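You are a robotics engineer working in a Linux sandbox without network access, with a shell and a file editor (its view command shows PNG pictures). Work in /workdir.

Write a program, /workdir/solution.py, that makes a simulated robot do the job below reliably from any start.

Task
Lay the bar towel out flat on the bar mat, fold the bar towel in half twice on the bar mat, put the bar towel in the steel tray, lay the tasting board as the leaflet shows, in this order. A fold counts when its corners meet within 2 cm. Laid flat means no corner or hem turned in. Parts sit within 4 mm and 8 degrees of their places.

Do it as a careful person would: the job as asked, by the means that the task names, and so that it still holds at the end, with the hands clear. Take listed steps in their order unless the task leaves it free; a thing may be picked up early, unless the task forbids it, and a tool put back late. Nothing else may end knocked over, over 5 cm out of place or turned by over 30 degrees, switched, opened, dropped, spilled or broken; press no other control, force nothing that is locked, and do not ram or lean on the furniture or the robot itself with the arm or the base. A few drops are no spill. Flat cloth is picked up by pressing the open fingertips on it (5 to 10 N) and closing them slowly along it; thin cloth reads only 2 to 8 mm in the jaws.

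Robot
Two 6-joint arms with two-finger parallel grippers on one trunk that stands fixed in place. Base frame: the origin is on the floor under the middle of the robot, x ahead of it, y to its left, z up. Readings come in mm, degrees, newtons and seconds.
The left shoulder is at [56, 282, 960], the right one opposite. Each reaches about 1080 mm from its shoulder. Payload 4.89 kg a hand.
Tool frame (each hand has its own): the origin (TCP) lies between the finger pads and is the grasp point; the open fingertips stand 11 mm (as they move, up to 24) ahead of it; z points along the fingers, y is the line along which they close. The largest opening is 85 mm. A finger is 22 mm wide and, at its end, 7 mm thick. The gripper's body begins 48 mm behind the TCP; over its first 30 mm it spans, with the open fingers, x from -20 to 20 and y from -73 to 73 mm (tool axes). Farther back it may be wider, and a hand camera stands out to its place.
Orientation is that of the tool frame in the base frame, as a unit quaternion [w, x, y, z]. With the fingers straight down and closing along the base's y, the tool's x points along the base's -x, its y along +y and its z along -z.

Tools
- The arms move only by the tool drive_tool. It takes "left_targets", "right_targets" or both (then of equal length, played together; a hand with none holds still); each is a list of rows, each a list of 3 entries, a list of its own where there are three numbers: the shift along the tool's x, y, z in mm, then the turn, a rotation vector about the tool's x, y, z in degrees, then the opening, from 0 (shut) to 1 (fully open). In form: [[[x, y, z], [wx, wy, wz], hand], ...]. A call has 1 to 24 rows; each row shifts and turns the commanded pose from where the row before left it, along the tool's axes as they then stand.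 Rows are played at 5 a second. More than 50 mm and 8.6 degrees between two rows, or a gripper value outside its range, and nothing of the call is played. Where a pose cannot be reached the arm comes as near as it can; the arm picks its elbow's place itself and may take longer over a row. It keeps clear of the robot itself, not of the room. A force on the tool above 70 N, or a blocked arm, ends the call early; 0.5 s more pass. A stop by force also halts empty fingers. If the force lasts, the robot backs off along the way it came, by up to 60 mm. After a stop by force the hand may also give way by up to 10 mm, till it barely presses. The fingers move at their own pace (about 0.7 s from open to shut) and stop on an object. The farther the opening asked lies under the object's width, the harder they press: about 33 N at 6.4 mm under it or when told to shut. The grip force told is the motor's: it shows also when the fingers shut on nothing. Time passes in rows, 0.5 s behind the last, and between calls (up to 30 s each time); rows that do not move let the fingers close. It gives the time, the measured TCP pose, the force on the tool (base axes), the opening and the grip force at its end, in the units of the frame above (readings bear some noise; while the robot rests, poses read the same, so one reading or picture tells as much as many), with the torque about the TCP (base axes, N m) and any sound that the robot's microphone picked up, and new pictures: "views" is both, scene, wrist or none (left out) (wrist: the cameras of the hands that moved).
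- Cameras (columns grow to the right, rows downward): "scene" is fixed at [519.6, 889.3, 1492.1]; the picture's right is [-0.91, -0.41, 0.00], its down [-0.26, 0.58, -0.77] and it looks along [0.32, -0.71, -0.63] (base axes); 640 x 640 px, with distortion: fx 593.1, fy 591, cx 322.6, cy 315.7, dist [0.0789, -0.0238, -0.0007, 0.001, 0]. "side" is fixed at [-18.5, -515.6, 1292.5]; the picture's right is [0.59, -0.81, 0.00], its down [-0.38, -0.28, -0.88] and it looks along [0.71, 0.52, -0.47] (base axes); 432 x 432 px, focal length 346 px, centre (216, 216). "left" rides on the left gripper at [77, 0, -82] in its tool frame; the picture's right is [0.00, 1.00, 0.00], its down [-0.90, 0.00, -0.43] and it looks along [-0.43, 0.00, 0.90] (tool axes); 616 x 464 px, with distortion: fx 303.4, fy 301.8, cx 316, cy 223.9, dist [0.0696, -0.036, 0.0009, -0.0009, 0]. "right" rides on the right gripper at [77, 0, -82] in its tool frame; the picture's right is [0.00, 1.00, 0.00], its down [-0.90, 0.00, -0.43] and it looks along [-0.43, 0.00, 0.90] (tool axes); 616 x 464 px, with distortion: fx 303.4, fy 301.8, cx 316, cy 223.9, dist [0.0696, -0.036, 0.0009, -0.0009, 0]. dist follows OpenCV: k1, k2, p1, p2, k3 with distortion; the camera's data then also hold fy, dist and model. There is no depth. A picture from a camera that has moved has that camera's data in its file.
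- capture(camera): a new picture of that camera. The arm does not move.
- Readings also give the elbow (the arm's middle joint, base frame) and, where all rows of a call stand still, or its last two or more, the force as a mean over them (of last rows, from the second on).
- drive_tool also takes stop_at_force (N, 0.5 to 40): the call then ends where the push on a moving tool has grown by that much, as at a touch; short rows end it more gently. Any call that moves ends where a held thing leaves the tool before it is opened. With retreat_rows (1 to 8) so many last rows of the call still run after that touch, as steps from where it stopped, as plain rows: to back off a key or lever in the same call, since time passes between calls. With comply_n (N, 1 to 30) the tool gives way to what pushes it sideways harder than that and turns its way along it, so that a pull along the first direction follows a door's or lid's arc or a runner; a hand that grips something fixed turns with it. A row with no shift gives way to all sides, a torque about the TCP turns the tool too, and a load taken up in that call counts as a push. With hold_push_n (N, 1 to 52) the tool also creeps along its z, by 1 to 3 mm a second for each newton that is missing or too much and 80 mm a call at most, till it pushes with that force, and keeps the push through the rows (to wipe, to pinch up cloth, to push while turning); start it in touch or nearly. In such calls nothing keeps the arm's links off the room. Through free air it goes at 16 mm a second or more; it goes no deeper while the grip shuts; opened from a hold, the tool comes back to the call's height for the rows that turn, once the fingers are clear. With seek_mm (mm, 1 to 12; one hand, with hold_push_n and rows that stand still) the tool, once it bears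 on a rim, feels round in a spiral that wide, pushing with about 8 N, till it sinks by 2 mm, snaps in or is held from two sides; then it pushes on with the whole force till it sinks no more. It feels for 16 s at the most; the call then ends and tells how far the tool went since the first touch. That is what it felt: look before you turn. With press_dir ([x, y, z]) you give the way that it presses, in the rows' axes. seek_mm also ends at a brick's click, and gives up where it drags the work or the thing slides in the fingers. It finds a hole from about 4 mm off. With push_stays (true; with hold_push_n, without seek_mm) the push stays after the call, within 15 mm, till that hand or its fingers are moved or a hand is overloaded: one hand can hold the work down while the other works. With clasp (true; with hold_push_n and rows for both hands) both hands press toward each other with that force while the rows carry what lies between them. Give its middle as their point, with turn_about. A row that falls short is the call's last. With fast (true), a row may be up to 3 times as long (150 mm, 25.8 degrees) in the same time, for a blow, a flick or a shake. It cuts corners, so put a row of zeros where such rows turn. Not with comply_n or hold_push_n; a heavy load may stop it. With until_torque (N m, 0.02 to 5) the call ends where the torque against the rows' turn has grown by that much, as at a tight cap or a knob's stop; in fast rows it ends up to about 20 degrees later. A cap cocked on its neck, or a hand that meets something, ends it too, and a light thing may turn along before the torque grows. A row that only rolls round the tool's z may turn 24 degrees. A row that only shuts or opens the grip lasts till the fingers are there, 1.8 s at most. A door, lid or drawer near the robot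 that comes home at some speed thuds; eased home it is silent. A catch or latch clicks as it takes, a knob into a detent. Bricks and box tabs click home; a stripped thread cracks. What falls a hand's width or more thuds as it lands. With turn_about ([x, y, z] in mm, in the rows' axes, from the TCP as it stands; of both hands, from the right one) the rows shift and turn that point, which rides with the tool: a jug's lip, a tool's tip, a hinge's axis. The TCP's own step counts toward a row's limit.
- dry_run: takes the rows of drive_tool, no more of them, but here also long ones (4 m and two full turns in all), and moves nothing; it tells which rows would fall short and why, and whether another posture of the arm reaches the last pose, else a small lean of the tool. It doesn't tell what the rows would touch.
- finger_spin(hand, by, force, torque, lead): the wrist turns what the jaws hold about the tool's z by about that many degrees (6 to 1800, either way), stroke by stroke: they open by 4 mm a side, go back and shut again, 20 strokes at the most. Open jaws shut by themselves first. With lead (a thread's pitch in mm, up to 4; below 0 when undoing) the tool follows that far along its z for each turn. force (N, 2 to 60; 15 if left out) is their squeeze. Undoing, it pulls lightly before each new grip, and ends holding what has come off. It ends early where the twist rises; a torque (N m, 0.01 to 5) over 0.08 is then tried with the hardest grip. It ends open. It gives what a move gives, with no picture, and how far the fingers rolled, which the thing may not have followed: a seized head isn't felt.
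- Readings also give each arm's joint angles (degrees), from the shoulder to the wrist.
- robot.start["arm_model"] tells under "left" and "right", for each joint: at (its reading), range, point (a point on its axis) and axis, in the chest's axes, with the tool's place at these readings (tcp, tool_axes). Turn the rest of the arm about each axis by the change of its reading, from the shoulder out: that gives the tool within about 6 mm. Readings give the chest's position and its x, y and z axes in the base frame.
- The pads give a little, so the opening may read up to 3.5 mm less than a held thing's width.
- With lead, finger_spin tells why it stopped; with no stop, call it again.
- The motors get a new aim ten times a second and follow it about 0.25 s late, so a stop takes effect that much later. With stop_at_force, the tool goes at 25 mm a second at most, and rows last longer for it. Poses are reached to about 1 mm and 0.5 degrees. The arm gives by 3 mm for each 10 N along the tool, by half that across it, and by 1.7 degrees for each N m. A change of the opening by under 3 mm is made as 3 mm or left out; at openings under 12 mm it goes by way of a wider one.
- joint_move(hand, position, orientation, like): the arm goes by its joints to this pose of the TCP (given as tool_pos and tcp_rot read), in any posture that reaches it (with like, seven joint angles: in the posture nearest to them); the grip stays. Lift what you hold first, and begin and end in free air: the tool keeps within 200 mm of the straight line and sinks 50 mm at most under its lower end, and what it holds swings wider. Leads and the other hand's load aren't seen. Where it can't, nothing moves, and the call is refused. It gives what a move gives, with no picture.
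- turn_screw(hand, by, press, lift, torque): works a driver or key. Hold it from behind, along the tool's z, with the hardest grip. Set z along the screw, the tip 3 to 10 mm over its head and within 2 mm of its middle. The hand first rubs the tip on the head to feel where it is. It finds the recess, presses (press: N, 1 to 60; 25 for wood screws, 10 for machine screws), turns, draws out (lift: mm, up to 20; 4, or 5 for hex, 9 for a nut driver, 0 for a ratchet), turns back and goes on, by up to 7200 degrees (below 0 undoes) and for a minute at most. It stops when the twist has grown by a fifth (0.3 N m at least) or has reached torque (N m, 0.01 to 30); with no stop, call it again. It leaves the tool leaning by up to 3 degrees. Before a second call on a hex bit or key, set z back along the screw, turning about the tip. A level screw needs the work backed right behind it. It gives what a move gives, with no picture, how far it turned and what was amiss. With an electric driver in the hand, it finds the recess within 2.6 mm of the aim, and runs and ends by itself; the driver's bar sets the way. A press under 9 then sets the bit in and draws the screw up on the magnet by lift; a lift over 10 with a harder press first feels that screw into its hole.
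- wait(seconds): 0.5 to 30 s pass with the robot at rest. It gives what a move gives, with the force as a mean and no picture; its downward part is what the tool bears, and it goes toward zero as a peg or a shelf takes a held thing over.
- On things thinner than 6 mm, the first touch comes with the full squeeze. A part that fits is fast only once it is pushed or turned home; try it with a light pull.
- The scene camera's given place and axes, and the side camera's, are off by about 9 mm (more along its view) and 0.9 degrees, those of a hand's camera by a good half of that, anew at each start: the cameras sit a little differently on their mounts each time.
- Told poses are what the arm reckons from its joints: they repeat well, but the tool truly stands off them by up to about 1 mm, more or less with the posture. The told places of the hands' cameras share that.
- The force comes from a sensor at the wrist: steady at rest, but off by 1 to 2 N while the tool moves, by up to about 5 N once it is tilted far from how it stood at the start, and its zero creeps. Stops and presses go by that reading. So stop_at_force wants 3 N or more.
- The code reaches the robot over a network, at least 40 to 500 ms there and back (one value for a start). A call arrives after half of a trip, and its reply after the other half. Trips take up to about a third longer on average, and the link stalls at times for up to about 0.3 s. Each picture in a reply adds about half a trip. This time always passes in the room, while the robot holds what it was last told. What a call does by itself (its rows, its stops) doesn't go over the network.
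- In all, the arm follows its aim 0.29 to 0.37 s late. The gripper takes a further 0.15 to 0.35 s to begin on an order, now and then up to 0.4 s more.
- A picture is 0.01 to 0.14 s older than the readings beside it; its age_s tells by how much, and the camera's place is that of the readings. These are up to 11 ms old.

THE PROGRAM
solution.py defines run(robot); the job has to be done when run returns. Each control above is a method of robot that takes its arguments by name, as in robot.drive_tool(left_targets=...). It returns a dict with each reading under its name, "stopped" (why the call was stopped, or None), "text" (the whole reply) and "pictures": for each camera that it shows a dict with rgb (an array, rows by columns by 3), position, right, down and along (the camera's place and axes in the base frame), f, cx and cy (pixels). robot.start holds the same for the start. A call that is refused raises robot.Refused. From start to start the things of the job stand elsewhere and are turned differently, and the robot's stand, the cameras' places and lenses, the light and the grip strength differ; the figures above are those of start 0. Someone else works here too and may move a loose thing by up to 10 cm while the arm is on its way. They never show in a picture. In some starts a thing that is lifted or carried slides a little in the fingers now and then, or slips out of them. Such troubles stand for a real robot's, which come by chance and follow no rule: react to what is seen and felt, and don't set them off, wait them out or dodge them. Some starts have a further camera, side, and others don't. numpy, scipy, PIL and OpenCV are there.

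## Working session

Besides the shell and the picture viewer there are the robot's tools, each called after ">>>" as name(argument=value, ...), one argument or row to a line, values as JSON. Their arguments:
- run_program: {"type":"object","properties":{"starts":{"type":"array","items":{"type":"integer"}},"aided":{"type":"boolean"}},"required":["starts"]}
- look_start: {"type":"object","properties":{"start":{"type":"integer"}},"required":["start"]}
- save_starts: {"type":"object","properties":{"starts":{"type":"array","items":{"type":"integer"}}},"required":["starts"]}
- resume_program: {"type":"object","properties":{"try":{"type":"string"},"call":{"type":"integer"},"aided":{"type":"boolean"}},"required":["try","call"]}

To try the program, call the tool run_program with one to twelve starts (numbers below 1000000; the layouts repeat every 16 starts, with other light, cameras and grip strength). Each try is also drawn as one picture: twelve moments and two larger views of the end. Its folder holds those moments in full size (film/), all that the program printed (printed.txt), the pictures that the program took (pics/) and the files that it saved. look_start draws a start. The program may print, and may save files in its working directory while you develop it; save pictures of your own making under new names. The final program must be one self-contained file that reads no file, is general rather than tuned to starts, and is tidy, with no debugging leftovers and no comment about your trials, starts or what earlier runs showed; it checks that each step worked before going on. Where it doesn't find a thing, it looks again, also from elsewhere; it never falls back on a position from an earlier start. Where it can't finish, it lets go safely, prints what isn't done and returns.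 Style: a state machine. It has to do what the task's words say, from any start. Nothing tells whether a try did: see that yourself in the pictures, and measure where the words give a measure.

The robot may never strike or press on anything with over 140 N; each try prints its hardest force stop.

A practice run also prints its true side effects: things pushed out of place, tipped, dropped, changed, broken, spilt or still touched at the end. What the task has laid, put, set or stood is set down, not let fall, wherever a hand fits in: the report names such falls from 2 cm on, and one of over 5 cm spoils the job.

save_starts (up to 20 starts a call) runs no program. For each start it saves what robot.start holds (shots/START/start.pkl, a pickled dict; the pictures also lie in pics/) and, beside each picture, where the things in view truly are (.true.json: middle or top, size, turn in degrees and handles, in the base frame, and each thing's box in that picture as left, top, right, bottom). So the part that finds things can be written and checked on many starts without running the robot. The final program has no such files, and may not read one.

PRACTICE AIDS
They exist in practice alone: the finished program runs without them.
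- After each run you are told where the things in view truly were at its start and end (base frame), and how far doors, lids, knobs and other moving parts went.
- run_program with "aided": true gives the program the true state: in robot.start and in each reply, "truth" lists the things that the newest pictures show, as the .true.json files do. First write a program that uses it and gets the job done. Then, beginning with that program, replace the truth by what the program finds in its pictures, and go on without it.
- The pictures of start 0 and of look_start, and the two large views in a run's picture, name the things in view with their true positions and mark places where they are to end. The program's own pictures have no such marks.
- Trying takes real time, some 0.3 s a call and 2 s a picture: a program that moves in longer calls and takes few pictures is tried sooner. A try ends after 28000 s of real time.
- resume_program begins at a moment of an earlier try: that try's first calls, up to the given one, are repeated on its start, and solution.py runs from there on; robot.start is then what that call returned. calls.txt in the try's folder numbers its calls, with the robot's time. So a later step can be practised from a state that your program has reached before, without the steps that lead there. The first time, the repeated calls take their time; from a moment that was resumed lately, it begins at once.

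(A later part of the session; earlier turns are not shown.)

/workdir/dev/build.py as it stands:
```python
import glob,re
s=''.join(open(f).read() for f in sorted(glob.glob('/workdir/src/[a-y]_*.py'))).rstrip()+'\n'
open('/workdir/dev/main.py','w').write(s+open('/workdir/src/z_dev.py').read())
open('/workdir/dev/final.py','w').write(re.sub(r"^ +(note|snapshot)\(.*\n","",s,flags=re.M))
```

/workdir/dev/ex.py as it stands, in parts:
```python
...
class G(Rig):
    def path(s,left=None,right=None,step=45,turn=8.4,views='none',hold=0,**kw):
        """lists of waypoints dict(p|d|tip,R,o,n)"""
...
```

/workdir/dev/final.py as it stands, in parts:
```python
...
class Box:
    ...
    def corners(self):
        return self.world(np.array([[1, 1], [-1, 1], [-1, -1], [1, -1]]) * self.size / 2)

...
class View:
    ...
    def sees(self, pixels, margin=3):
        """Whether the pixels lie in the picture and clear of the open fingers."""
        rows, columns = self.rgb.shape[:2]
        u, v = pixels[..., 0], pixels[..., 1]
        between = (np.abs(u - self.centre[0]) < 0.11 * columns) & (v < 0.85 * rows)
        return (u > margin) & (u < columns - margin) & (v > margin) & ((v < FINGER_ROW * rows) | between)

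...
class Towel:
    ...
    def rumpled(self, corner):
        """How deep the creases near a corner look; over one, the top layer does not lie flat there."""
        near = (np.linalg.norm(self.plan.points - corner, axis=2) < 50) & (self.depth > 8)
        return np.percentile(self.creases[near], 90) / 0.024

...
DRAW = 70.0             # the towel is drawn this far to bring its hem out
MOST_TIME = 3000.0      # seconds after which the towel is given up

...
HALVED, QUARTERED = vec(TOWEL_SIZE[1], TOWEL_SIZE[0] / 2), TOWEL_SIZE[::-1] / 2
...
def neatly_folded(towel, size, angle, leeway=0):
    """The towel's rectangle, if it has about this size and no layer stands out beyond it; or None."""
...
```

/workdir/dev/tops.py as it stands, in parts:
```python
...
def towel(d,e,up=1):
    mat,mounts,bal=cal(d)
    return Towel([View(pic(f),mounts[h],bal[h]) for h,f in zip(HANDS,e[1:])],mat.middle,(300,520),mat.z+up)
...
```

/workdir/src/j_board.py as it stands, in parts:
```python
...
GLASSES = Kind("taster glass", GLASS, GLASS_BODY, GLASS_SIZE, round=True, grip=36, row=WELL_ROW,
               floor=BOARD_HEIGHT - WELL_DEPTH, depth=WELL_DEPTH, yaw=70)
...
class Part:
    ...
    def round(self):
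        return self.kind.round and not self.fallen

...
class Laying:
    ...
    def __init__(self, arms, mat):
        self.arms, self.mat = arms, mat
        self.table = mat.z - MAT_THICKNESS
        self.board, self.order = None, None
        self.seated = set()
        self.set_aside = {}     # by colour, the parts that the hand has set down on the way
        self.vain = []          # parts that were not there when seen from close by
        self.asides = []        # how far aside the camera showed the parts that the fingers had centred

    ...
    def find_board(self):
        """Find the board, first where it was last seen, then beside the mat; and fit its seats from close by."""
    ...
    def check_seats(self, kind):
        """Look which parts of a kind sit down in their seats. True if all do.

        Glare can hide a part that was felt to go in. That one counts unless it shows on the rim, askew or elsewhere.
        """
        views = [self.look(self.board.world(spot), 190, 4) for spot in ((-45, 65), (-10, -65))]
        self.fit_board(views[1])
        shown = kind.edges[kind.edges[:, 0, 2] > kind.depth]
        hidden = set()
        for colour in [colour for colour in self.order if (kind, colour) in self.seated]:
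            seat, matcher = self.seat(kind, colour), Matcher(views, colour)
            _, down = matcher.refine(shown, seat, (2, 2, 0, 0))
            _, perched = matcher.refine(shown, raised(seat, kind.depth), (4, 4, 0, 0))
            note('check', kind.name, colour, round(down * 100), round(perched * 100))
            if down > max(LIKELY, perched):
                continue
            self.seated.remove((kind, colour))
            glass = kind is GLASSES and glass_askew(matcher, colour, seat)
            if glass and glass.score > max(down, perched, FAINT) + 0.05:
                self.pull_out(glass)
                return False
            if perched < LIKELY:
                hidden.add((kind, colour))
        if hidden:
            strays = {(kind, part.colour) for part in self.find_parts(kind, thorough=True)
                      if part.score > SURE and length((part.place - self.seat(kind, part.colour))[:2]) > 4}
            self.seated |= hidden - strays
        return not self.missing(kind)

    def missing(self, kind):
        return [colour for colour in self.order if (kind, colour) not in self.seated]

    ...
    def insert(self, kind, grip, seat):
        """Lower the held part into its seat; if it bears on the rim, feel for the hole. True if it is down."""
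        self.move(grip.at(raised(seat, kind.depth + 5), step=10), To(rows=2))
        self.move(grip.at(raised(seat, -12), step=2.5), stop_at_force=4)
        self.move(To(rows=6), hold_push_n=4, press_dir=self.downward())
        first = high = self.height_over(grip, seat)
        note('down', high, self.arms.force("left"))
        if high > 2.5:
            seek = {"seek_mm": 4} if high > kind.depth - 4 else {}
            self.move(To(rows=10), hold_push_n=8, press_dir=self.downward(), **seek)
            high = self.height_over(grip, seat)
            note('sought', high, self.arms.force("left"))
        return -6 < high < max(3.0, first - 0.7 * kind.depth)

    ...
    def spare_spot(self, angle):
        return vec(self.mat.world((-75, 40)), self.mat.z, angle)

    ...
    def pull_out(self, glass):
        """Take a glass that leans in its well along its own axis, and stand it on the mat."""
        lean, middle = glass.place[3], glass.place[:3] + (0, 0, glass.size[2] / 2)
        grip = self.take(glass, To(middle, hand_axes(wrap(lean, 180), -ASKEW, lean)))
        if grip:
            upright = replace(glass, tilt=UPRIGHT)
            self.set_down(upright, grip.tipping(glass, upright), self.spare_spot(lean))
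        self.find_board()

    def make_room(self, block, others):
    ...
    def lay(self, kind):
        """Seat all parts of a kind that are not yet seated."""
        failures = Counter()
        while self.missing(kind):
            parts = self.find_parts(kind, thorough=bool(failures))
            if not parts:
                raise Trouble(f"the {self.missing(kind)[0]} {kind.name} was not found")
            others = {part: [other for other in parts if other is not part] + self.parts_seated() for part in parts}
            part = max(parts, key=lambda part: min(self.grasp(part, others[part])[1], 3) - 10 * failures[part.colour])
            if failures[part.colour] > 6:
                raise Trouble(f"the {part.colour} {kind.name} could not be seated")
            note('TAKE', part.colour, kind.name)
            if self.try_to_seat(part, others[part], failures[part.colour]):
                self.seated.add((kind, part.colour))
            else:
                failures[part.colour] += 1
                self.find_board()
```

>>> run_program(
  starts=[209,210,212,213,214],
  aided=true,
)

```text
start 209: the program crashed; ended at 113 s after 42 calls; force stops 0; side effects: none; picture: runs/079_start209/film.png
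truly, at the start (base frame, mm): bar towel middle [945.0, -341.0, 761.0], its own corners [[885.0, -362.0, 741.0], [950.0, -431.0, 759.0], [985.0, -422.0, 744.0], [872.0, -274.0, 741.0]], 20% lying open; bar mat top [800.0, -10.0, 744.0], turned -90.0 degrees; towel tray top [725.0, -375.0, 744.0], turned -90.0 degrees; yellow taster glass middle [930.0, 329.0, 776.0], turned -81.0 degrees; yellow name block middle [849.0, 390.0, 756.0], turned -112.0 degrees; red taster glass middle [944.0, 486.0, 776.0], turned -79.0 degrees; red name block middle [800.0, 247.0, 756.0], turned -99.0 degrees; black taster glass middle [954.0, 247.0, 776.0], turned -100.0 degrees; black name block middle [843.0, 460.0, 756.0], turned -49.0 degrees; blue taster glass middle [951.0, 413.0, 776.0], turned -109.0 degrees; blue name block middle [820.0, 312.0, 756.0], turned -109.0 degrees; tasting board middle [705.0, 370.0, 755.0], turned -90.0 degrees; steel tray middle [725.0, -375.0, 751.0], turned -90.0 degrees
truly, at the end (base frame, mm): bar towel middle [945.0, -341.0, 761.0], its own corners [[885.0, -362.0, 741.0], [950.0, -431.0, 759.0], [985.0, -422.0, 744.0], [872.0, -274.0, 741.0]], 20% lying open; bar mat top [800.0, -10.0, 744.0], turned -90.0 degrees; towel tray top [725.0, -375.0, 744.0], turned -90.0 degrees; yellow taster glass middle [930.0, 329.0, 776.0], turned -81.0 degrees; yellow name block middle [849.0, 390.0, 756.0], turned -112.0 degrees; red taster glass middle [724.0, 403.0, 786.0], turned 20.0 degrees; red name block middle [800.0, 247.0, 756.0], turned -99.0 degrees; black taster glass middle [954.0, 247.0, 776.0], turned -100.0 degrees; black name block middle [843.0, 460.0, 756.0], turned -49.0 degrees; blue taster glass middle [951.0, 413.0, 776.0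], turned -109.0 degrees; blue name block middle [820.0, 312.0, 756.0], turned -109.0 degrees; tasting board middle [705.0, 370.0, 755.0], turned -90.0 degrees; steel tray middle [725.0, -375.0, 751.0], turned -90.0 degrees; leaflet middle [1115.0, 355.0, 873.0], turned -96.0 degrees
gripped True
HEADING 165 0
check taster glass red 19 24
askew [-18.8, 5.0, -4.7, 182.7] 57
gripped True
TAKE red taster glass
gripped True
Traceback (most recent call last):
  File "solution.py", line 1987, in run
    open('dev/t_lean.py')
    ~~~~^^^^^^^^^^^^^^^^^
FileNotFoundError: [Errno 2] No such file or directory: 'dev/t_lean.py'

start 210: the program crashed; ended at 125 s after 48 calls; force stops 0; side effects: none; picture: runs/079_start210/film.png
truly, at the start (base frame, mm): bar towel middle [945.0, -341.0, 761.0], its own corners [[885.0, -362.0, 741.0], [950.0, -431.0, 759.0], [985.0, -422.0, 744.0], [872.0, -274.0, 741.0]], 20% lying open; bar mat top [800.0, -10.0, 744.0], turned -90.0 degrees; towel tray top [725.0, -375.0, 744.0], turned -90.0 degrees; yellow taster glass middle [902.0, 350.0, 776.0], turned -88.0 degrees; yellow name block middle [817.0, 400.0, 756.0], turned -75.0 degrees; red taster glass middle [800.0, 558.0, 776.0], turned -74.0 degrees; red name block middle [821.0, 246.0, 756.0], turned -89.0 degrees; black taster glass middle [891.0, 227.0, 776.0], turned -83.0 degrees; black name block middle [826.0, 482.0, 756.0], turned -92.0 degrees; blue taster glass middle [891.0, 470.0, 776.0], turned -103.0 degrees; blue name block middle [794.0, 323.0, 756.0], turned -101.0 degrees; tasting board middle [705.0, 370.0, 755.0], turned -90.0 degrees; steel tray middle [725.0, -375.0, 751.0], turned -90.0 degrees
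truly, at the end (base frame, mm): bar towel middle [945.0, -341.0, 761.0], its own corners [[885.0, -362.0, 741.0], [950.0, -431.0, 759.0], [985.0, -422.0, 744.0], [872.0, -274.0, 741.0]], 20% lying open; bar mat top [800.0, -10.0, 744.0], turned -90.0 degrees; towel tray top [725.0, -375.0, 744.0], turned -90.0 degrees; yellow taster glass middle [902.0, 350.0, 776.0], turned -88.0 degrees; yellow name block middle [817.0, 400.0, 756.0], turned -75.0 degrees; red taster glass middle [723.0, 402.0, 786.0], turned -13.0 degrees; red name block middle [821.0, 246.0, 756.0], turned -89.0 degrees; black taster glass middle [891.0, 227.0, 776.0], turned -83.0 degrees; black name block middle [826.0, 482.0, 756.0], turned -92.0 degrees; blue taster glass middle [891.0, 470.0, 776.0], turned -103.0 degrees; blue name block middle [794.0, 323.0, 756.0], turned -101.0 degrees; tasting board middle [705.0, 370.0, 755.0], turned -90.0 degrees; leaflet middle [1085.0, 352.0, 873.0], turned -82.0 degrees; steel tray middle [725.0, -375.0, 751.0], turned -90.0 degrees
gripped True
HEADING 165 0
check taster glass red 13 22
askew [-19.1, 4.0, -5.1, 194.0] 55
gripped True
TAKE red taster glass
gripped True
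sought 4.377339013235883 [-1.5, -0.8, 7.7]
Traceback (most recent call last):
  File "solution.py", line 1987, in run
    open('dev/t_lean.py')
    ~~~~^^^^^^^^^^^^^^^^^
FileNotFoundError: [Errno 2] No such file or directory: 'dev/t_lean.py'

start 212: the program crashed; ended at 118 s after 43 calls; force stops 0; side effects: none; picture: runs/079_start212/film.png
truly, at the start (base frame, mm): bar towel middle [945.0, -341.0, 761.0], its own corners [[885.0, -362.0, 741.0], [950.0, -431.0, 759.0], [985.0, -422.0, 744.0], [872.0, -274.0, 741.0]], 20% lying open; bar mat top [800.0, -10.0, 744.0], turned -90.0 degrees; towel tray top [725.0, -375.0, 744.0], turned -90.0 degrees; yellow taster glass middle [920.0, 331.0, 776.0], turned -107.0 degrees; yellow name block middle [828.0, 399.0, 756.0], turned -109.0 degrees; red taster glass middle [842.0, 567.0, 776.0], turned -74.0 degrees; red name block middle [860.0, 258.0, 756.0], turned -106.0 degrees; black taster glass middle [928.0, 248.0, 776.0], turned -95.0 degrees; black name block middle [842.0, 496.0, 756.0], turned -120.0 degrees; blue taster glass middle [892.0, 417.0, 776.0], turned -96.0 degrees; blue name block middle [795.0, 243.0, 756.0], turned -109.0 degrees; tasting board middle [705.0, 370.0, 755.0], turned -90.0 degrees; steel tray middle [725.0, -375.0, 751.0], turned -90.0 degrees
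truly, at the end (base frame, mm): bar towel middle [945.0, -341.0, 761.0], its own corners [[885.0, -362.0, 741.0], [950.0, -431.0, 759.0], [985.0, -422.0, 744.0], [872.0, -274.0, 741.0]], 20% lying open; bar mat top [800.0, -10.0, 744.0], turned -90.0 degrees; towel tray top [725.0, -375.0, 744.0], turned -90.0 degrees; yellow taster glass middle [920.0, 331.0, 776.0], turned -107.0 degrees; yellow name block middle [828.0, 399.0, 756.0], turned -109.0 degrees; red taster glass middle [723.0, 404.0, 786.0], turned -19.0 degrees; red name block middle [860.0, 258.0, 756.0], turned -106.0 degrees; black taster glass middle [928.0, 248.0, 776.0], turned -95.0 degrees; black name block middle [842.0, 496.0, 756.0], turned -120.0 degrees; blue taster glass middle [892.0, 417.0, 776.0], turned -96.0 degrees; blue name block middle [795.0, 243.0, 756.0], turned -109.0 degrees; tasting board middle [705.0, 370.0, 755.0], turned -90.0 degrees; leaflet middle [1080.0, 300.0, 873.0], turned -87.0 degrees; steel tray middle [725.0, -375.0, 751.0], turned -90.0 degrees
gripped True
HEADING 165 0
check taster glass red 17 21
askew [-18.2, 3.8, -5.6, 189.3] 54
gripped True
TAKE red taster glass
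gripped True
Traceback (most recent call last):
  File "solution.py", line 1987, in run
    open('dev/t_lean.py')
    ~~~~^^^^^^^^^^^^^^^^^
FileNotFoundError: [Errno 2] No such file or directory: 'dev/t_lean.py'

start 213: the program crashed; ended at 124 s after 47 calls; force stops 0; side effects: none; picture: runs/079_start213/film.png
truly, at the start (base frame, mm): bar towel middle [945.0, -341.0, 761.0], its own corners [[885.0, -362.0, 741.0], [950.0, -431.0, 759.0], [985.0, -422.0, 744.0], [872.0, -274.0, 741.0]], 20% lying open; bar mat top [800.0, -10.0, 744.0], turned -90.0 degrees; towel tray top [725.0, -375.0, 744.0], turned -90.0 degrees; yellow taster glass middle [938.0, 353.0, 776.0], turned -81.0 degrees; yellow name block middle [875.0, 358.0, 756.0], turned -107.0 degrees; red taster glass middle [959.0, 512.0, 776.0], turned -91.0 degrees; red name block middle [800.0, 259.0, 756.0], turned -108.0 degrees; black taster glass middle [905.0, 234.0, 776.0], turned -62.0 degrees; black name block middle [796.0, 512.0, 756.0], turned -62.0 degrees; blue taster glass middle [920.0, 436.0, 776.0], turned -113.0 degrees; blue name block middle [805.0, 371.0, 756.0], turned -108.0 degrees; steel tray middle [725.0, -375.0, 751.0], turned -90.0 degrees
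truly, at the end (base frame, mm): bar towel middle [945.0, -341.0, 761.0], its own corners [[885.0, -362.0, 741.0], [950.0, -431.0, 759.0], [985.0, -422.0, 744.0], [872.0, -274.0, 741.0]], 20% lying open; bar mat top [800.0, -10.0, 744.0], turned -90.0 degrees; towel tray top [725.0, -375.0, 744.0], turned -90.0 degrees; yellow taster glass middle [938.0, 353.0, 776.0], turned -81.0 degrees; yellow name block middle [875.0, 358.0, 756.0], turned -107.0 degrees; red taster glass middle [723.0, 403.0, 786.0], turned -17.0 degrees; red name block middle [800.0, 259.0, 756.0], turned -108.0 degrees; black taster glass middle [905.0, 234.0, 776.0], turned -62.0 degrees; black name block middle [796.0, 512.0, 756.0], turned -62.0 degrees; blue taster glass middle [920.0, 436.0, 776.0], turned -113.0 degrees; blue name block middle [805.0, 371.0, 756.0], turned -108.0 degrees; tasting board middle [705.0, 370.0, 755.0], turned -90.0 degrees; steel tray middle [725.0, -375.0, 751.0], turned -90.0 degrees; leaflet middle [1131.0, 324.0, 873.0], turned -100.0 degrees
gripped True
HEADING 200 0
check taster glass red 14 19
askew [-15.5, -4.6, -10.1, 182.7] 58
gripped True
TAKE red taster glass
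gripped True
sought 4.398667309978919 [-1.0, -0.6, 7.2]
Traceback (most recent call last):
  File "solution.py", line 1987, in run
    open('dev/t_lean.py')
    ~~~~^^^^^^^^^^^^^^^^^
FileNotFoundError: [Errno 2] No such file or directory: 'dev/t_lean.py'

start 214: the program crashed; ended at 142 s after 49 calls; force stops 0; side effects: none; picture: runs/079_start214/film.png
truly, at the start (base frame, mm): bar towel middle [945.0, -341.0, 761.0], its own corners [[885.0, -362.0, 741.0], [950.0, -431.0, 759.0], [985.0, -422.0, 744.0], [872.0, -274.0, 741.0]], 20% lying open; bar mat top [800.0, -10.0, 744.0], turned -90.0 degrees; towel tray top [725.0, -375.0, 744.0], turned -90.0 degrees; yellow taster glass middle [934.0, 344.0, 776.0], turned -85.0 degrees; yellow name block middle [861.0, 363.0, 756.0], turned -108.0 degrees; red taster glass middle [905.0, 523.0, 776.0], turned -56.0 degrees; red name block middle [848.0, 233.0, 756.0], turned -87.0 degrees; black taster glass middle [923.0, 246.0, 776.0], turned -122.0 degrees; black name block middle [822.0, 529.0, 756.0], turned -113.0 degrees; blue taster glass middle [883.0, 443.0, 776.0], turned -100.0 degrees; blue name block middle [808.0, 378.0, 756.0], turned -90.0 degrees; steel tray middle [725.0, -375.0, 751.0], turned -90.0 degrees; tasting board middle [705.0, 370.0, 755.0], turned -90.0 degrees
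truly, at the end (base frame, mm): bar towel middle [945.0, -341.0, 761.0], its own corners [[885.0, -362.0, 741.0], [950.0, -431.0, 759.0], [985.0, -422.0, 744.0], [872.0, -274.0, 741.0]], 20% lying open; bar mat top [800.0, -10.0, 744.0], turned -90.0 degrees; towel tray top [725.0, -375.0, 744.0], turned -90.0 degrees; yellow taster glass middle [723.0, 469.0, 786.0], turned -15.0 degrees; yellow name block middle [861.0, 363.0, 756.0], turned -108.0 degrees; red taster glass middle [707.0, 396.0, 784.0], turned -57.0 degrees; red name block middle [848.0, 233.0, 756.0], turned -87.0 degrees; black taster glass middle [723.0, 336.0, 786.0], turned -49.0 degrees; black name block middle [822.0, 529.0, 756.0], turned -113.0 degrees; blue taster glass middle [883.0, 443.0, 776.0], turned -100.0 degrees; blue name block middle [808.0, 378.0, 756.0], turned -90.0 degrees; tasting board middle [705.0, 370.0, 755.0], turned -90.0 degrees; steel tray middle [725.0, -375.0, 751.0], turned -90.0 degrees; leaflet middle [1107.0, 317.0, 873.0], turned -96.0 degrees
TAKE black taster glass
gripped True
TAKE yellow taster glass
gripped True
gripped True
HEADING 200 1
check taster glass yellow 77 50
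check taster glass red 12 20
askew [-28.0, -13.5, -0.6, 191.1] 54
gripped False
Traceback (most recent call last):
  File "solution.py", line 1987, in run
    open('dev/t_lean.py')
    ~~~~^^^^^^^^^^^^^^^^^
FileNotFoundError: [Errno 2] No such file or directory: 'dev/t_lean.py'
```

```bash
cd /workdir; python3 - <<'E'
s=open('src/j_board.py').read()
def sub(a,b):
    global s
    assert s.count(a)==1,a; s=s.replace(a,b)
sub('''                self.pull_out(glass)
                return False
''','''                self.pull_out(glass)
                self.seated |= hidden
                return False
''')
sub('''        self.vain = []  ''','''        self.snagged = False    # whether the last part met the rim on its way in
        self.vain = []  ''')
sub('''        if high > 2.5:
            seek''','''        self.snagged = high > 2.5
        if self.snagged:
            seek''')
sub('''                self.seated.add((kind, part.colour))
            else:
                failures[part.colour] += 1
                self.find_board()''','''                self.seated.add((kind, part.colour))
                if kind is GLASSES and self.snagged:
                    self.check_seats(kind)
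            if part.colour in self.missing(kind):
                failures[part.colour] += 1
                self.find_board()''')
sub('''self.spare_spot(lean))
        self.find_board()
''','''self.spare_spot(lean))
        self.find_board()
''')
open('src/j_board.py','w').write(s)
E
python3 dev/build.py; awk 'length>120' dev/final.py; python3 -m py_compile dev/final.py; cp dev/final.py old/solution_0505.py; sed 's/^MOST_TIME = 3000.0/MOST_TIME = 1250.0/' dev/final.py > solution.py; diff old/solution_0245.py solution.py; python3 - <<'E'
import sys; sys.path.insert(0,'/workdir/dev')
from tops import *
for n in (207,208,215):
    d=f'/workdir/runs/076_start{n}'; t=towel(d,sees(d)[-1],10); b=neatly_folded(t,QUARTERED,0); print(n,round(t.rumpled(b.corners()[0]),2))
E
```

```text
562a563,567
>     def rumpled(self, corner):
>         """How deep the creases near a corner look; over one, the top layer does not lie flat there."""
>         near = (np.linalg.norm(self.plan.points - corner, axis=2) < 50) & (self.depth > 8)
>         return np.percentile(self.creases[near], 90) / 0.024
> 
799c804
< MOST_TIME = 3000.0      # seconds after which the towel is given up
---
> MOST_TIME = 1250.0      # seconds after which the towel is given up
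1387c1392
< UPRIGHT, LEANING, LYING, INVERTED = 0, 55, 90, 180
---
> UPRIGHT, ASKEW, LEANING, LYING, INVERTED = 0, 40, 55, 90, 180
1405c1410
<         return self.tilt in (LEANING, LYING)
---
>         return self.tilt in (ASKEW, LEANING, LYING)
1466a1472,1478
> def glass_askew(matcher, colour, seat):
>     """The likeliest way in which a glass leans in its well."""
>     glass = Part(GLASSES, colour, seat, ASKEW)
>     place, score = matcher.search(glass.edges, Box(seat[:2], 0, vec(56, 56), seat[2]), 4, np.arange(0, 360, 15), 6)
>     return replace(glass, place=vec(place[:3], heading((place - seat)[:2])), score=score)
> 
> 
1475a1488
>         self.snagged = False    # whether the last part met the rim on its way in
1537c1550
<         Glare can hide a part that was felt to go in. That one counts unless it shows on the rim or somewhere else.
---
>         Glare can hide a part that was felt to go in. That one counts unless it shows on the rim, askew or elsewhere.
1543c1556
<         for colour in self.order:
---
>         for colour in [colour for colour in self.order if (kind, colour) in self.seated]:
1547,1550c1560,1569
<             if down <= max(LIKELY, perched):
<                 self.seated.remove((kind, colour))
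<                 if perched < LIKELY:
<                     hidden.add((kind, colour))
---
>             if down > max(LIKELY, perched):
>                 continue
>             self.seated.remove((kind, colour))
>             glass = kind is GLASSES and glass_askew(matcher, colour, seat)
>             if glass and glass.score > max(down, perched, FAINT) + 0.05:
>                 self.pull_out(glass)
>                 self.seated |= hidden
>                 return False
>             if perched < LIKELY:
>                 hidden.add((kind, colour))
1700c1719,1720
<         if high > 2.5:
---
>         self.snagged = high > 2.5
>         if self.snagged:
1743a1764,1772
>     def pull_out(self, glass):
>         """Take a glass that leans in its well along its own axis, and stand it on the mat."""
>         lean, middle = glass.place[3], glass.place[:3] + (0, 0, glass.size[2] / 2)
>         grip = self.take(glass, To(middle, hand_axes(wrap(lean, 180), -ASKEW, lean)))
>         if grip:
>             upright = replace(glass, tilt=UPRIGHT)
>             self.set_down(upright, grip.tipping(glass, upright), self.spare_spot(lean))
>         self.find_board()
> 
1782c1811,1813
<             else:
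---
>                 if kind is GLASSES and self.snagged:
>                     self.check_seats(kind)
>             if part.colour in self.missing(kind):
1845,1846c1876,1880
<         self.towel = self.folded(self.cloth.see(10), QUARTERED)
<         return State.STOW if self.lies_within(halved, 15) else State.FLATTEN
---
>         seen = self.cloth.see(10)
>         self.towel = self.folded(seen, QUARTERED)
>         if self.lies_within(halved, 15) and seen.rumpled(self.towel.corners()[0]) < 0.9 + self.visits[self.state] / 10:
>             return State.STOW
>         return State.FLATTEN
207 1.42
208 0.65
215 0.36
```

>>> run_program(
  starts=[216,217,218,219,220],
)

```text
start 216: the program ran to its end; ended at 651 s after 223 calls; force stops 0; side effects: none; picture: runs/080_start216/film.png
truly, at the start (base frame, mm): bar towel middle [945.0, -341.0, 761.0], its own corners [[885.0, -362.0, 741.0], [950.0, -431.0, 759.0], [985.0, -422.0, 744.0], [872.0, -274.0, 741.0]], 20% lying open; bar mat top [800.0, -10.0, 744.0], turned -90.0 degrees; towel tray top [725.0, -375.0, 744.0], turned -90.0 degrees; yellow taster glass middle [902.0, 334.0, 776.0], turned -111.0 degrees; yellow name block middle [793.0, 395.0, 756.0], turned -84.0 degrees; red taster glass middle [935.0, 518.0, 776.0], turned -68.0 degrees; red name block middle [787.0, 236.0, 756.0], turned -101.0 degrees; black taster glass middle [944.0, 226.0, 776.0], turned -124.0 degrees; black name block middle [898.0, 432.0, 756.0], turned -110.0 degrees; blue taster glass middle [967.0, 418.0, 776.0], turned -104.0 degrees; blue name block middle [838.0, 288.0, 756.0], turned -87.0 degrees; steel tray middle [725.0, -375.0, 751.0], turned -90.0 degrees
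truly, at the end (base frame, mm): bar towel middle [735.0, -366.0, 748.0], its own corners [[791.0, -286.0, 749.0], [795.0, -285.0, 745.0], [797.0, -283.0, 747.0], [795.0, -290.0, 748.0]], 27% lying open; bar mat top [800.0, -10.0, 744.0], turned -90.0 degrees; towel tray top [724.0, -375.0, 744.0], turned -90.0 degrees; yellow taster glass middle [723.0, 469.0, 786.0], turned -41.0 degrees; yellow name block middle [668.0, 469.0, 778.0], turned -90.0 degrees; red taster glass middle [723.0, 403.0, 786.0], turned 2.0 degrees; red name block middle [669.0, 403.0, 778.0], turned -90.0 degrees; black taster glass middle [724.0, 337.0, 786.0], turned -54.0 degrees; black name block middle [669.0, 336.0, 778.0], turned -89.0 degrees; blue taster glass middle [723.0, 271.0, 786.0], turned -33.0 degrees; blue name block middle [669.0, 271.0, 778.0], turned -90.0 degrees; tasting board middle [705.0, 369.0, 755.0], turned -90.0 degrees; steel tray middle [724.0, -375.0, 751.0], turned -90.0 degrees
0 s: find the bar mat
31 s: lay the bar towel flat on the bar mat
244 s: fold the bar towel in half
272 s: fold the bar towel in half again
305 s: put the bar towel in the steel tray
384 s: find the tasting board and read the leaflet
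394 s: seat the taster glasses
519 s: seat the name blocks
The job is done.

start 217: the program ran to its end; ended at 934 s after 295 calls; force stops 0; side effects: none; picture: runs/080_start217/film.png
truly, at the start (base frame, mm): bar towel middle [945.0, -341.0, 761.0], its own corners [[885.0, -362.0, 741.0], [950.0, -431.0, 759.0], [985.0, -422.0, 744.0], [872.0, -274.0, 741.0]], 20% lying open; bar mat top [800.0, -10.0, 744.0], turned -90.0 degrees; towel tray top [725.0, -375.0, 744.0], turned -90.0 degrees; yellow taster glass middle [965.0, 345.0, 776.0], turned -90.0 degrees; yellow name block middle [889.0, 340.0, 756.0], turned -70.0 degrees; red taster glass middle [944.0, 523.0, 776.0], turned -81.0 degrees; red name block middle [803.0, 252.0, 756.0], turned -75.0 degrees; black taster glass middle [879.0, 237.0, 776.0], turned -52.0 degrees; black name block middle [890.0, 406.0, 756.0], turned -126.0 degrees; blue taster glass middle [970.0, 414.0, 776.0], turned -100.0 degrees; blue name block middle [818.0, 314.0, 756.0], turned -124.0 degrees; tasting board middle [705.0, 370.0, 755.0], turned -90.0 degrees; steel tray middle [725.0, -375.0, 751.0], turned -90.0 degrees
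truly, at the end (base frame, mm): bar towel middle [735.0, -366.0, 749.0], its own corners [[797.0, -289.0, 756.0], [790.0, -284.0, 745.0], [796.0, -285.0, 746.0], [801.0, -289.0, 749.0]], 26% lying open; bar mat top [800.0, -10.0, 744.0], turned -90.0 degrees; towel tray top [725.0, -375.0, 744.0], turned -90.0 degrees; yellow taster glass middle [724.0, 469.0, 786.0], turned -65.0 degrees; yellow name block middle [670.0, 468.0, 778.0], turned -91.0 degrees; red taster glass middle [724.0, 402.0, 786.0], turned -11.0 degrees; red name block middle [670.0, 403.0, 778.0], turned -90.0 degrees; black taster glass middle [725.0, 337.0, 786.0], turned 18.0 degrees; black name block middle [669.0, 336.0, 778.0], turned -91.0 degrees; blue taster glass middle [724.0, 271.0, 786.0], turned -31.0 degrees; blue name block middle [670.0, 271.0, 778.0], turned -90.0 degrees; tasting board middle [706.0, 370.0, 755.0], turned -90.0 degrees; steel tray middle [725.0, -375.0, 751.0], turned -90.0 degrees
0 s: find the bar mat
33 s: lay the bar towel flat on the bar mat
462 s: fold the bar towel in half
490 s: fold the bar towel in half again
532 s: put the bar towel in the steel tray
637 s: find the tasting board and read the leaflet
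647 s: seat the taster glasses
791 s: seat the name blocks
The job is done.

start 218: the program ran to its end; ended at 848 s after 272 calls; force stops 0; side effects: none; picture: runs/080_start218/film.png
truly, at the start (base frame, mm): bar towel middle [945.0, -341.0, 761.0], its own corners [[885.0, -362.0, 741.0], [950.0, -431.0, 759.0], [985.0, -422.0, 744.0], [872.0, -274.0, 741.0]], 20% lying open; bar mat top [800.0, -10.0, 744.0], turned -90.0 degrees; towel tray top [725.0, -375.0, 744.0], turned -90.0 degrees; yellow taster glass middle [900.0, 346.0, 776.0], turned -101.0 degrees; yellow name block middle [801.0, 421.0, 756.0], turned -84.0 degrees; red taster glass middle [908.0, 506.0, 776.0], turned -63.0 degrees; red name block middle [789.0, 228.0, 756.0], turned -92.0 degrees; black taster glass middle [902.0, 275.0, 776.0], turned -85.0 degrees; black name block middle [835.0, 509.0, 756.0], turned -66.0 degrees; blue taster glass middle [881.0, 413.0, 776.0], turned -88.0 degrees; blue name block middle [801.0, 350.0, 756.0], turned -64.0 degrees; tasting board middle [705.0, 370.0, 755.0], turned -90.0 degrees; steel tray middle [725.0, -375.0, 751.0], turned -90.0 degrees
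truly, at the end (base frame, mm): bar towel middle [736.0, -365.0, 748.0], its own corners [[803.0, -284.0, 745.0], [789.0, -291.0, 754.0], [797.0, -292.0, 750.0], [805.0, -287.0, 746.0]], 26% lying open; bar mat top [800.0, -10.0, 744.0], turned -90.0 degrees; towel tray top [725.0, -375.0, 744.0], turned -90.0 degrees; yellow taster glass middle [724.0, 470.0, 786.0], turned 18.0 degrees; yellow name block middle [670.0, 468.0, 778.0], turned -90.0 degrees; red taster glass middle [723.0, 404.0, 786.0], turned 7.0 degrees; red name block middle [670.0, 403.0, 778.0], turned -90.0 degrees; black taster glass middle [723.0, 338.0, 786.0], turned -15.0 degrees; black name block middle [669.0, 337.0, 778.0], turned -90.0 degrees; blue taster glass middle [723.0, 272.0, 786.0], turned -14.0 degrees; blue name block middle [668.0, 272.0, 778.0], turned -90.0 degrees; tasting board middle [705.0, 370.0, 755.0], turned -90.0 degrees; steel tray middle [725.0, -375.0, 751.0], turned -90.0 degrees; leaflet middle [1085.0, 371.0, 873.0], turned -84.0 degrees
0 s: find the bar mat
31 s: lay the bar towel flat on the bar mat
413 s: fold the bar towel in half
441 s: fold the bar towel in half again
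476 s: put the bar towel in the steel tray
564 s: find the tasting board and read the leaflet
575 s: seat the taster glasses
708 s: seat the name blocks
The job is done.

start 219: the program ran to its end; ended at 1618 s after 555 calls; force stops 0; side effects: none; picture: runs/080_start219/film.png
truly, at the start (base frame, mm): bar towel middle [945.0, -341.0, 761.0], its own corners [[885.0, -362.0, 741.0], [950.0, -431.0, 759.0], [985.0, -422.0, 744.0], [872.0, -274.0, 741.0]], 20% lying open; bar mat top [800.0, -10.0, 744.0], turned -90.0 degrees; towel tray top [725.0, -375.0, 744.0], turned -90.0 degrees; yellow taster glass middle [890.0, 323.0, 776.0], turned -86.0 degrees; yellow name block middle [952.0, 323.0, 756.0], turned -68.0 degrees; red taster glass middle [838.0, 567.0, 776.0], turned -100.0 degrees; red name block middle [809.0, 259.0, 756.0], turned -129.0 degrees; black taster glass middle [875.0, 251.0, 776.0], turned -87.0 degrees; black name block middle [826.0, 446.0, 756.0], turned -64.0 degrees; blue taster glass middle [918.0, 409.0, 776.0], turned -62.0 degrees; blue name block middle [930.0, 240.0, 756.0], turned -91.0 degrees; tasting board middle [705.0, 370.0, 755.0], turned -90.0 degrees; steel tray middle [725.0, -375.0, 751.0], turned -90.0 degrees
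truly, at the end (base frame, mm): bar towel middle [732.0, -367.0, 749.0], its own corners [[794.0, -281.0, 754.0], [793.0, -295.0, 757.0], [786.0, -291.0, 756.0], [777.0, -300.0, 748.0]], 27% lying open; bar mat top [800.0, -10.0, 744.0], turned -90.0 degrees; towel tray top [725.0, -375.0, 744.0], turned -90.0 degrees; yellow taster glass middle [724.0, 470.0, 786.0], turned -61.0 degrees; yellow name block middle [670.0, 469.0, 778.0], turned -90.0 degrees; red taster glass middle [724.0, 404.0, 786.0], turned -30.0 degrees; red name block middle [669.0, 402.0, 778.0], turned -90.0 degrees; black taster glass middle [724.0, 338.0, 786.0], turned -17.0 degrees; black name block middle [669.0, 337.0, 778.0], turned -90.0 degrees; blue taster glass middle [724.0, 272.0, 786.0], turned 8.0 degrees; blue name block middle [669.0, 270.0, 778.0], turned -91.0 degrees; tasting board middle [705.0, 370.0, 755.0], turned -90.0 degrees; steel tray middle [725.0, -375.0, 751.0], turned -90.0 degrees; leaflet middle [1086.0, 383.0, 873.0], turned -89.0 degrees
0 s: find the bar mat
28 s: lay the bar towel flat on the bar mat
1213 s: fold the bar towel in half
1240 s: fold the bar towel in half again
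1278 s: put the bar towel in the steel tray
1358 s: find the tasting board and read the leaflet
1368 s: seat the taster glasses
1496 s: seat the name blocks
The job is done.

start 220: the program ran to its end; ended at 1260 s after 405 calls; force stops 0; side effects: none; picture: runs/080_start220/film.png
truly, at the start (base frame, mm): bar towel middle [945.0, -341.0, 761.0], its own corners [[885.0, -362.0, 741.0], [950.0, -431.0, 759.0], [985.0, -422.0, 744.0], [872.0, -274.0, 741.0]], 20% lying open; bar mat top [800.0, -10.0, 744.0], turned -90.0 degrees; towel tray top [725.0, -375.0, 744.0], turned -90.0 degrees; yellow taster glass middle [892.0, 340.0, 776.0], turned -98.0 degrees; yellow name block middle [812.0, 401.0, 756.0], turned -74.0 degrees; red taster glass middle [899.0, 512.0, 776.0], turned -95.0 degrees; red name block middle [799.0, 268.0, 756.0], turned -97.0 degrees; black taster glass middle [901.0, 228.0, 776.0], turned -100.0 degrees; black name block middle [821.0, 512.0, 756.0], turned -83.0 degrees; blue taster glass middle [916.0, 428.0, 776.0], turned -101.0 degrees; blue name block middle [801.0, 337.0, 756.0], turned -89.0 degrees; steel tray middle [725.0, -375.0, 751.0], turned -90.0 degrees; tasting board middle [705.0, 370.0, 755.0], turned -90.0 degrees
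truly, at the end (base frame, mm): bar towel middle [780.0, -12.0, 748.0], its own corners [[920.0, -161.0, 745.0], [697.0, -178.0, 753.0], [627.0, 138.0, 745.0], [883.0, 156.0, 745.0]], 90% lying open; bar mat top [800.0, -10.0, 744.0], turned -90.0 degrees; towel tray top [725.0, -375.0, 744.0], turned -90.0 degrees; yellow taster glass middle [892.0, 340.0, 776.0], turned -98.0 degrees; yellow name block middle [812.0, 401.0, 756.0], turned -74.0 degrees; red taster glass middle [899.0, 512.0, 776.0], turned -95.0 degrees; red name block middle [799.0, 268.0, 756.0], turned -97.0 degrees; black taster glass middle [901.0, 228.0, 776.0], turned -100.0 degrees; black name block middle [821.0, 512.0, 756.0], turned -83.0 degrees; blue taster glass middle [916.0, 428.0, 776.0], turned -101.0 degrees; blue name block middle [801.0, 337.0, 756.0], turned -89.0 degrees; steel tray middle [725.0, -375.0, 751.0], turned -90.0 degrees; tasting board middle [705.0, 370.0, 755.0], turned -90.0 degrees
0 s: find the bar mat
29 s: lay the bar towel flat on the bar mat
343 s: fold the bar towel in half
371 s: fold the bar towel in half again
406 s: lay the bar towel flat on the bar mat
Stopped: the bar towel would not lie flat. Not done: lay the bar towel flat on the bar mat; fold the bar towel in half; fold the bar towel in half again; put the bar towel in the steel tray; find the tasting board and read the leaflet; seat the taster glasses; seat the name blocks
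```

```bash
cd /workdir; cp old/solution_0505.py solution.py
```

```text
(no output)
```

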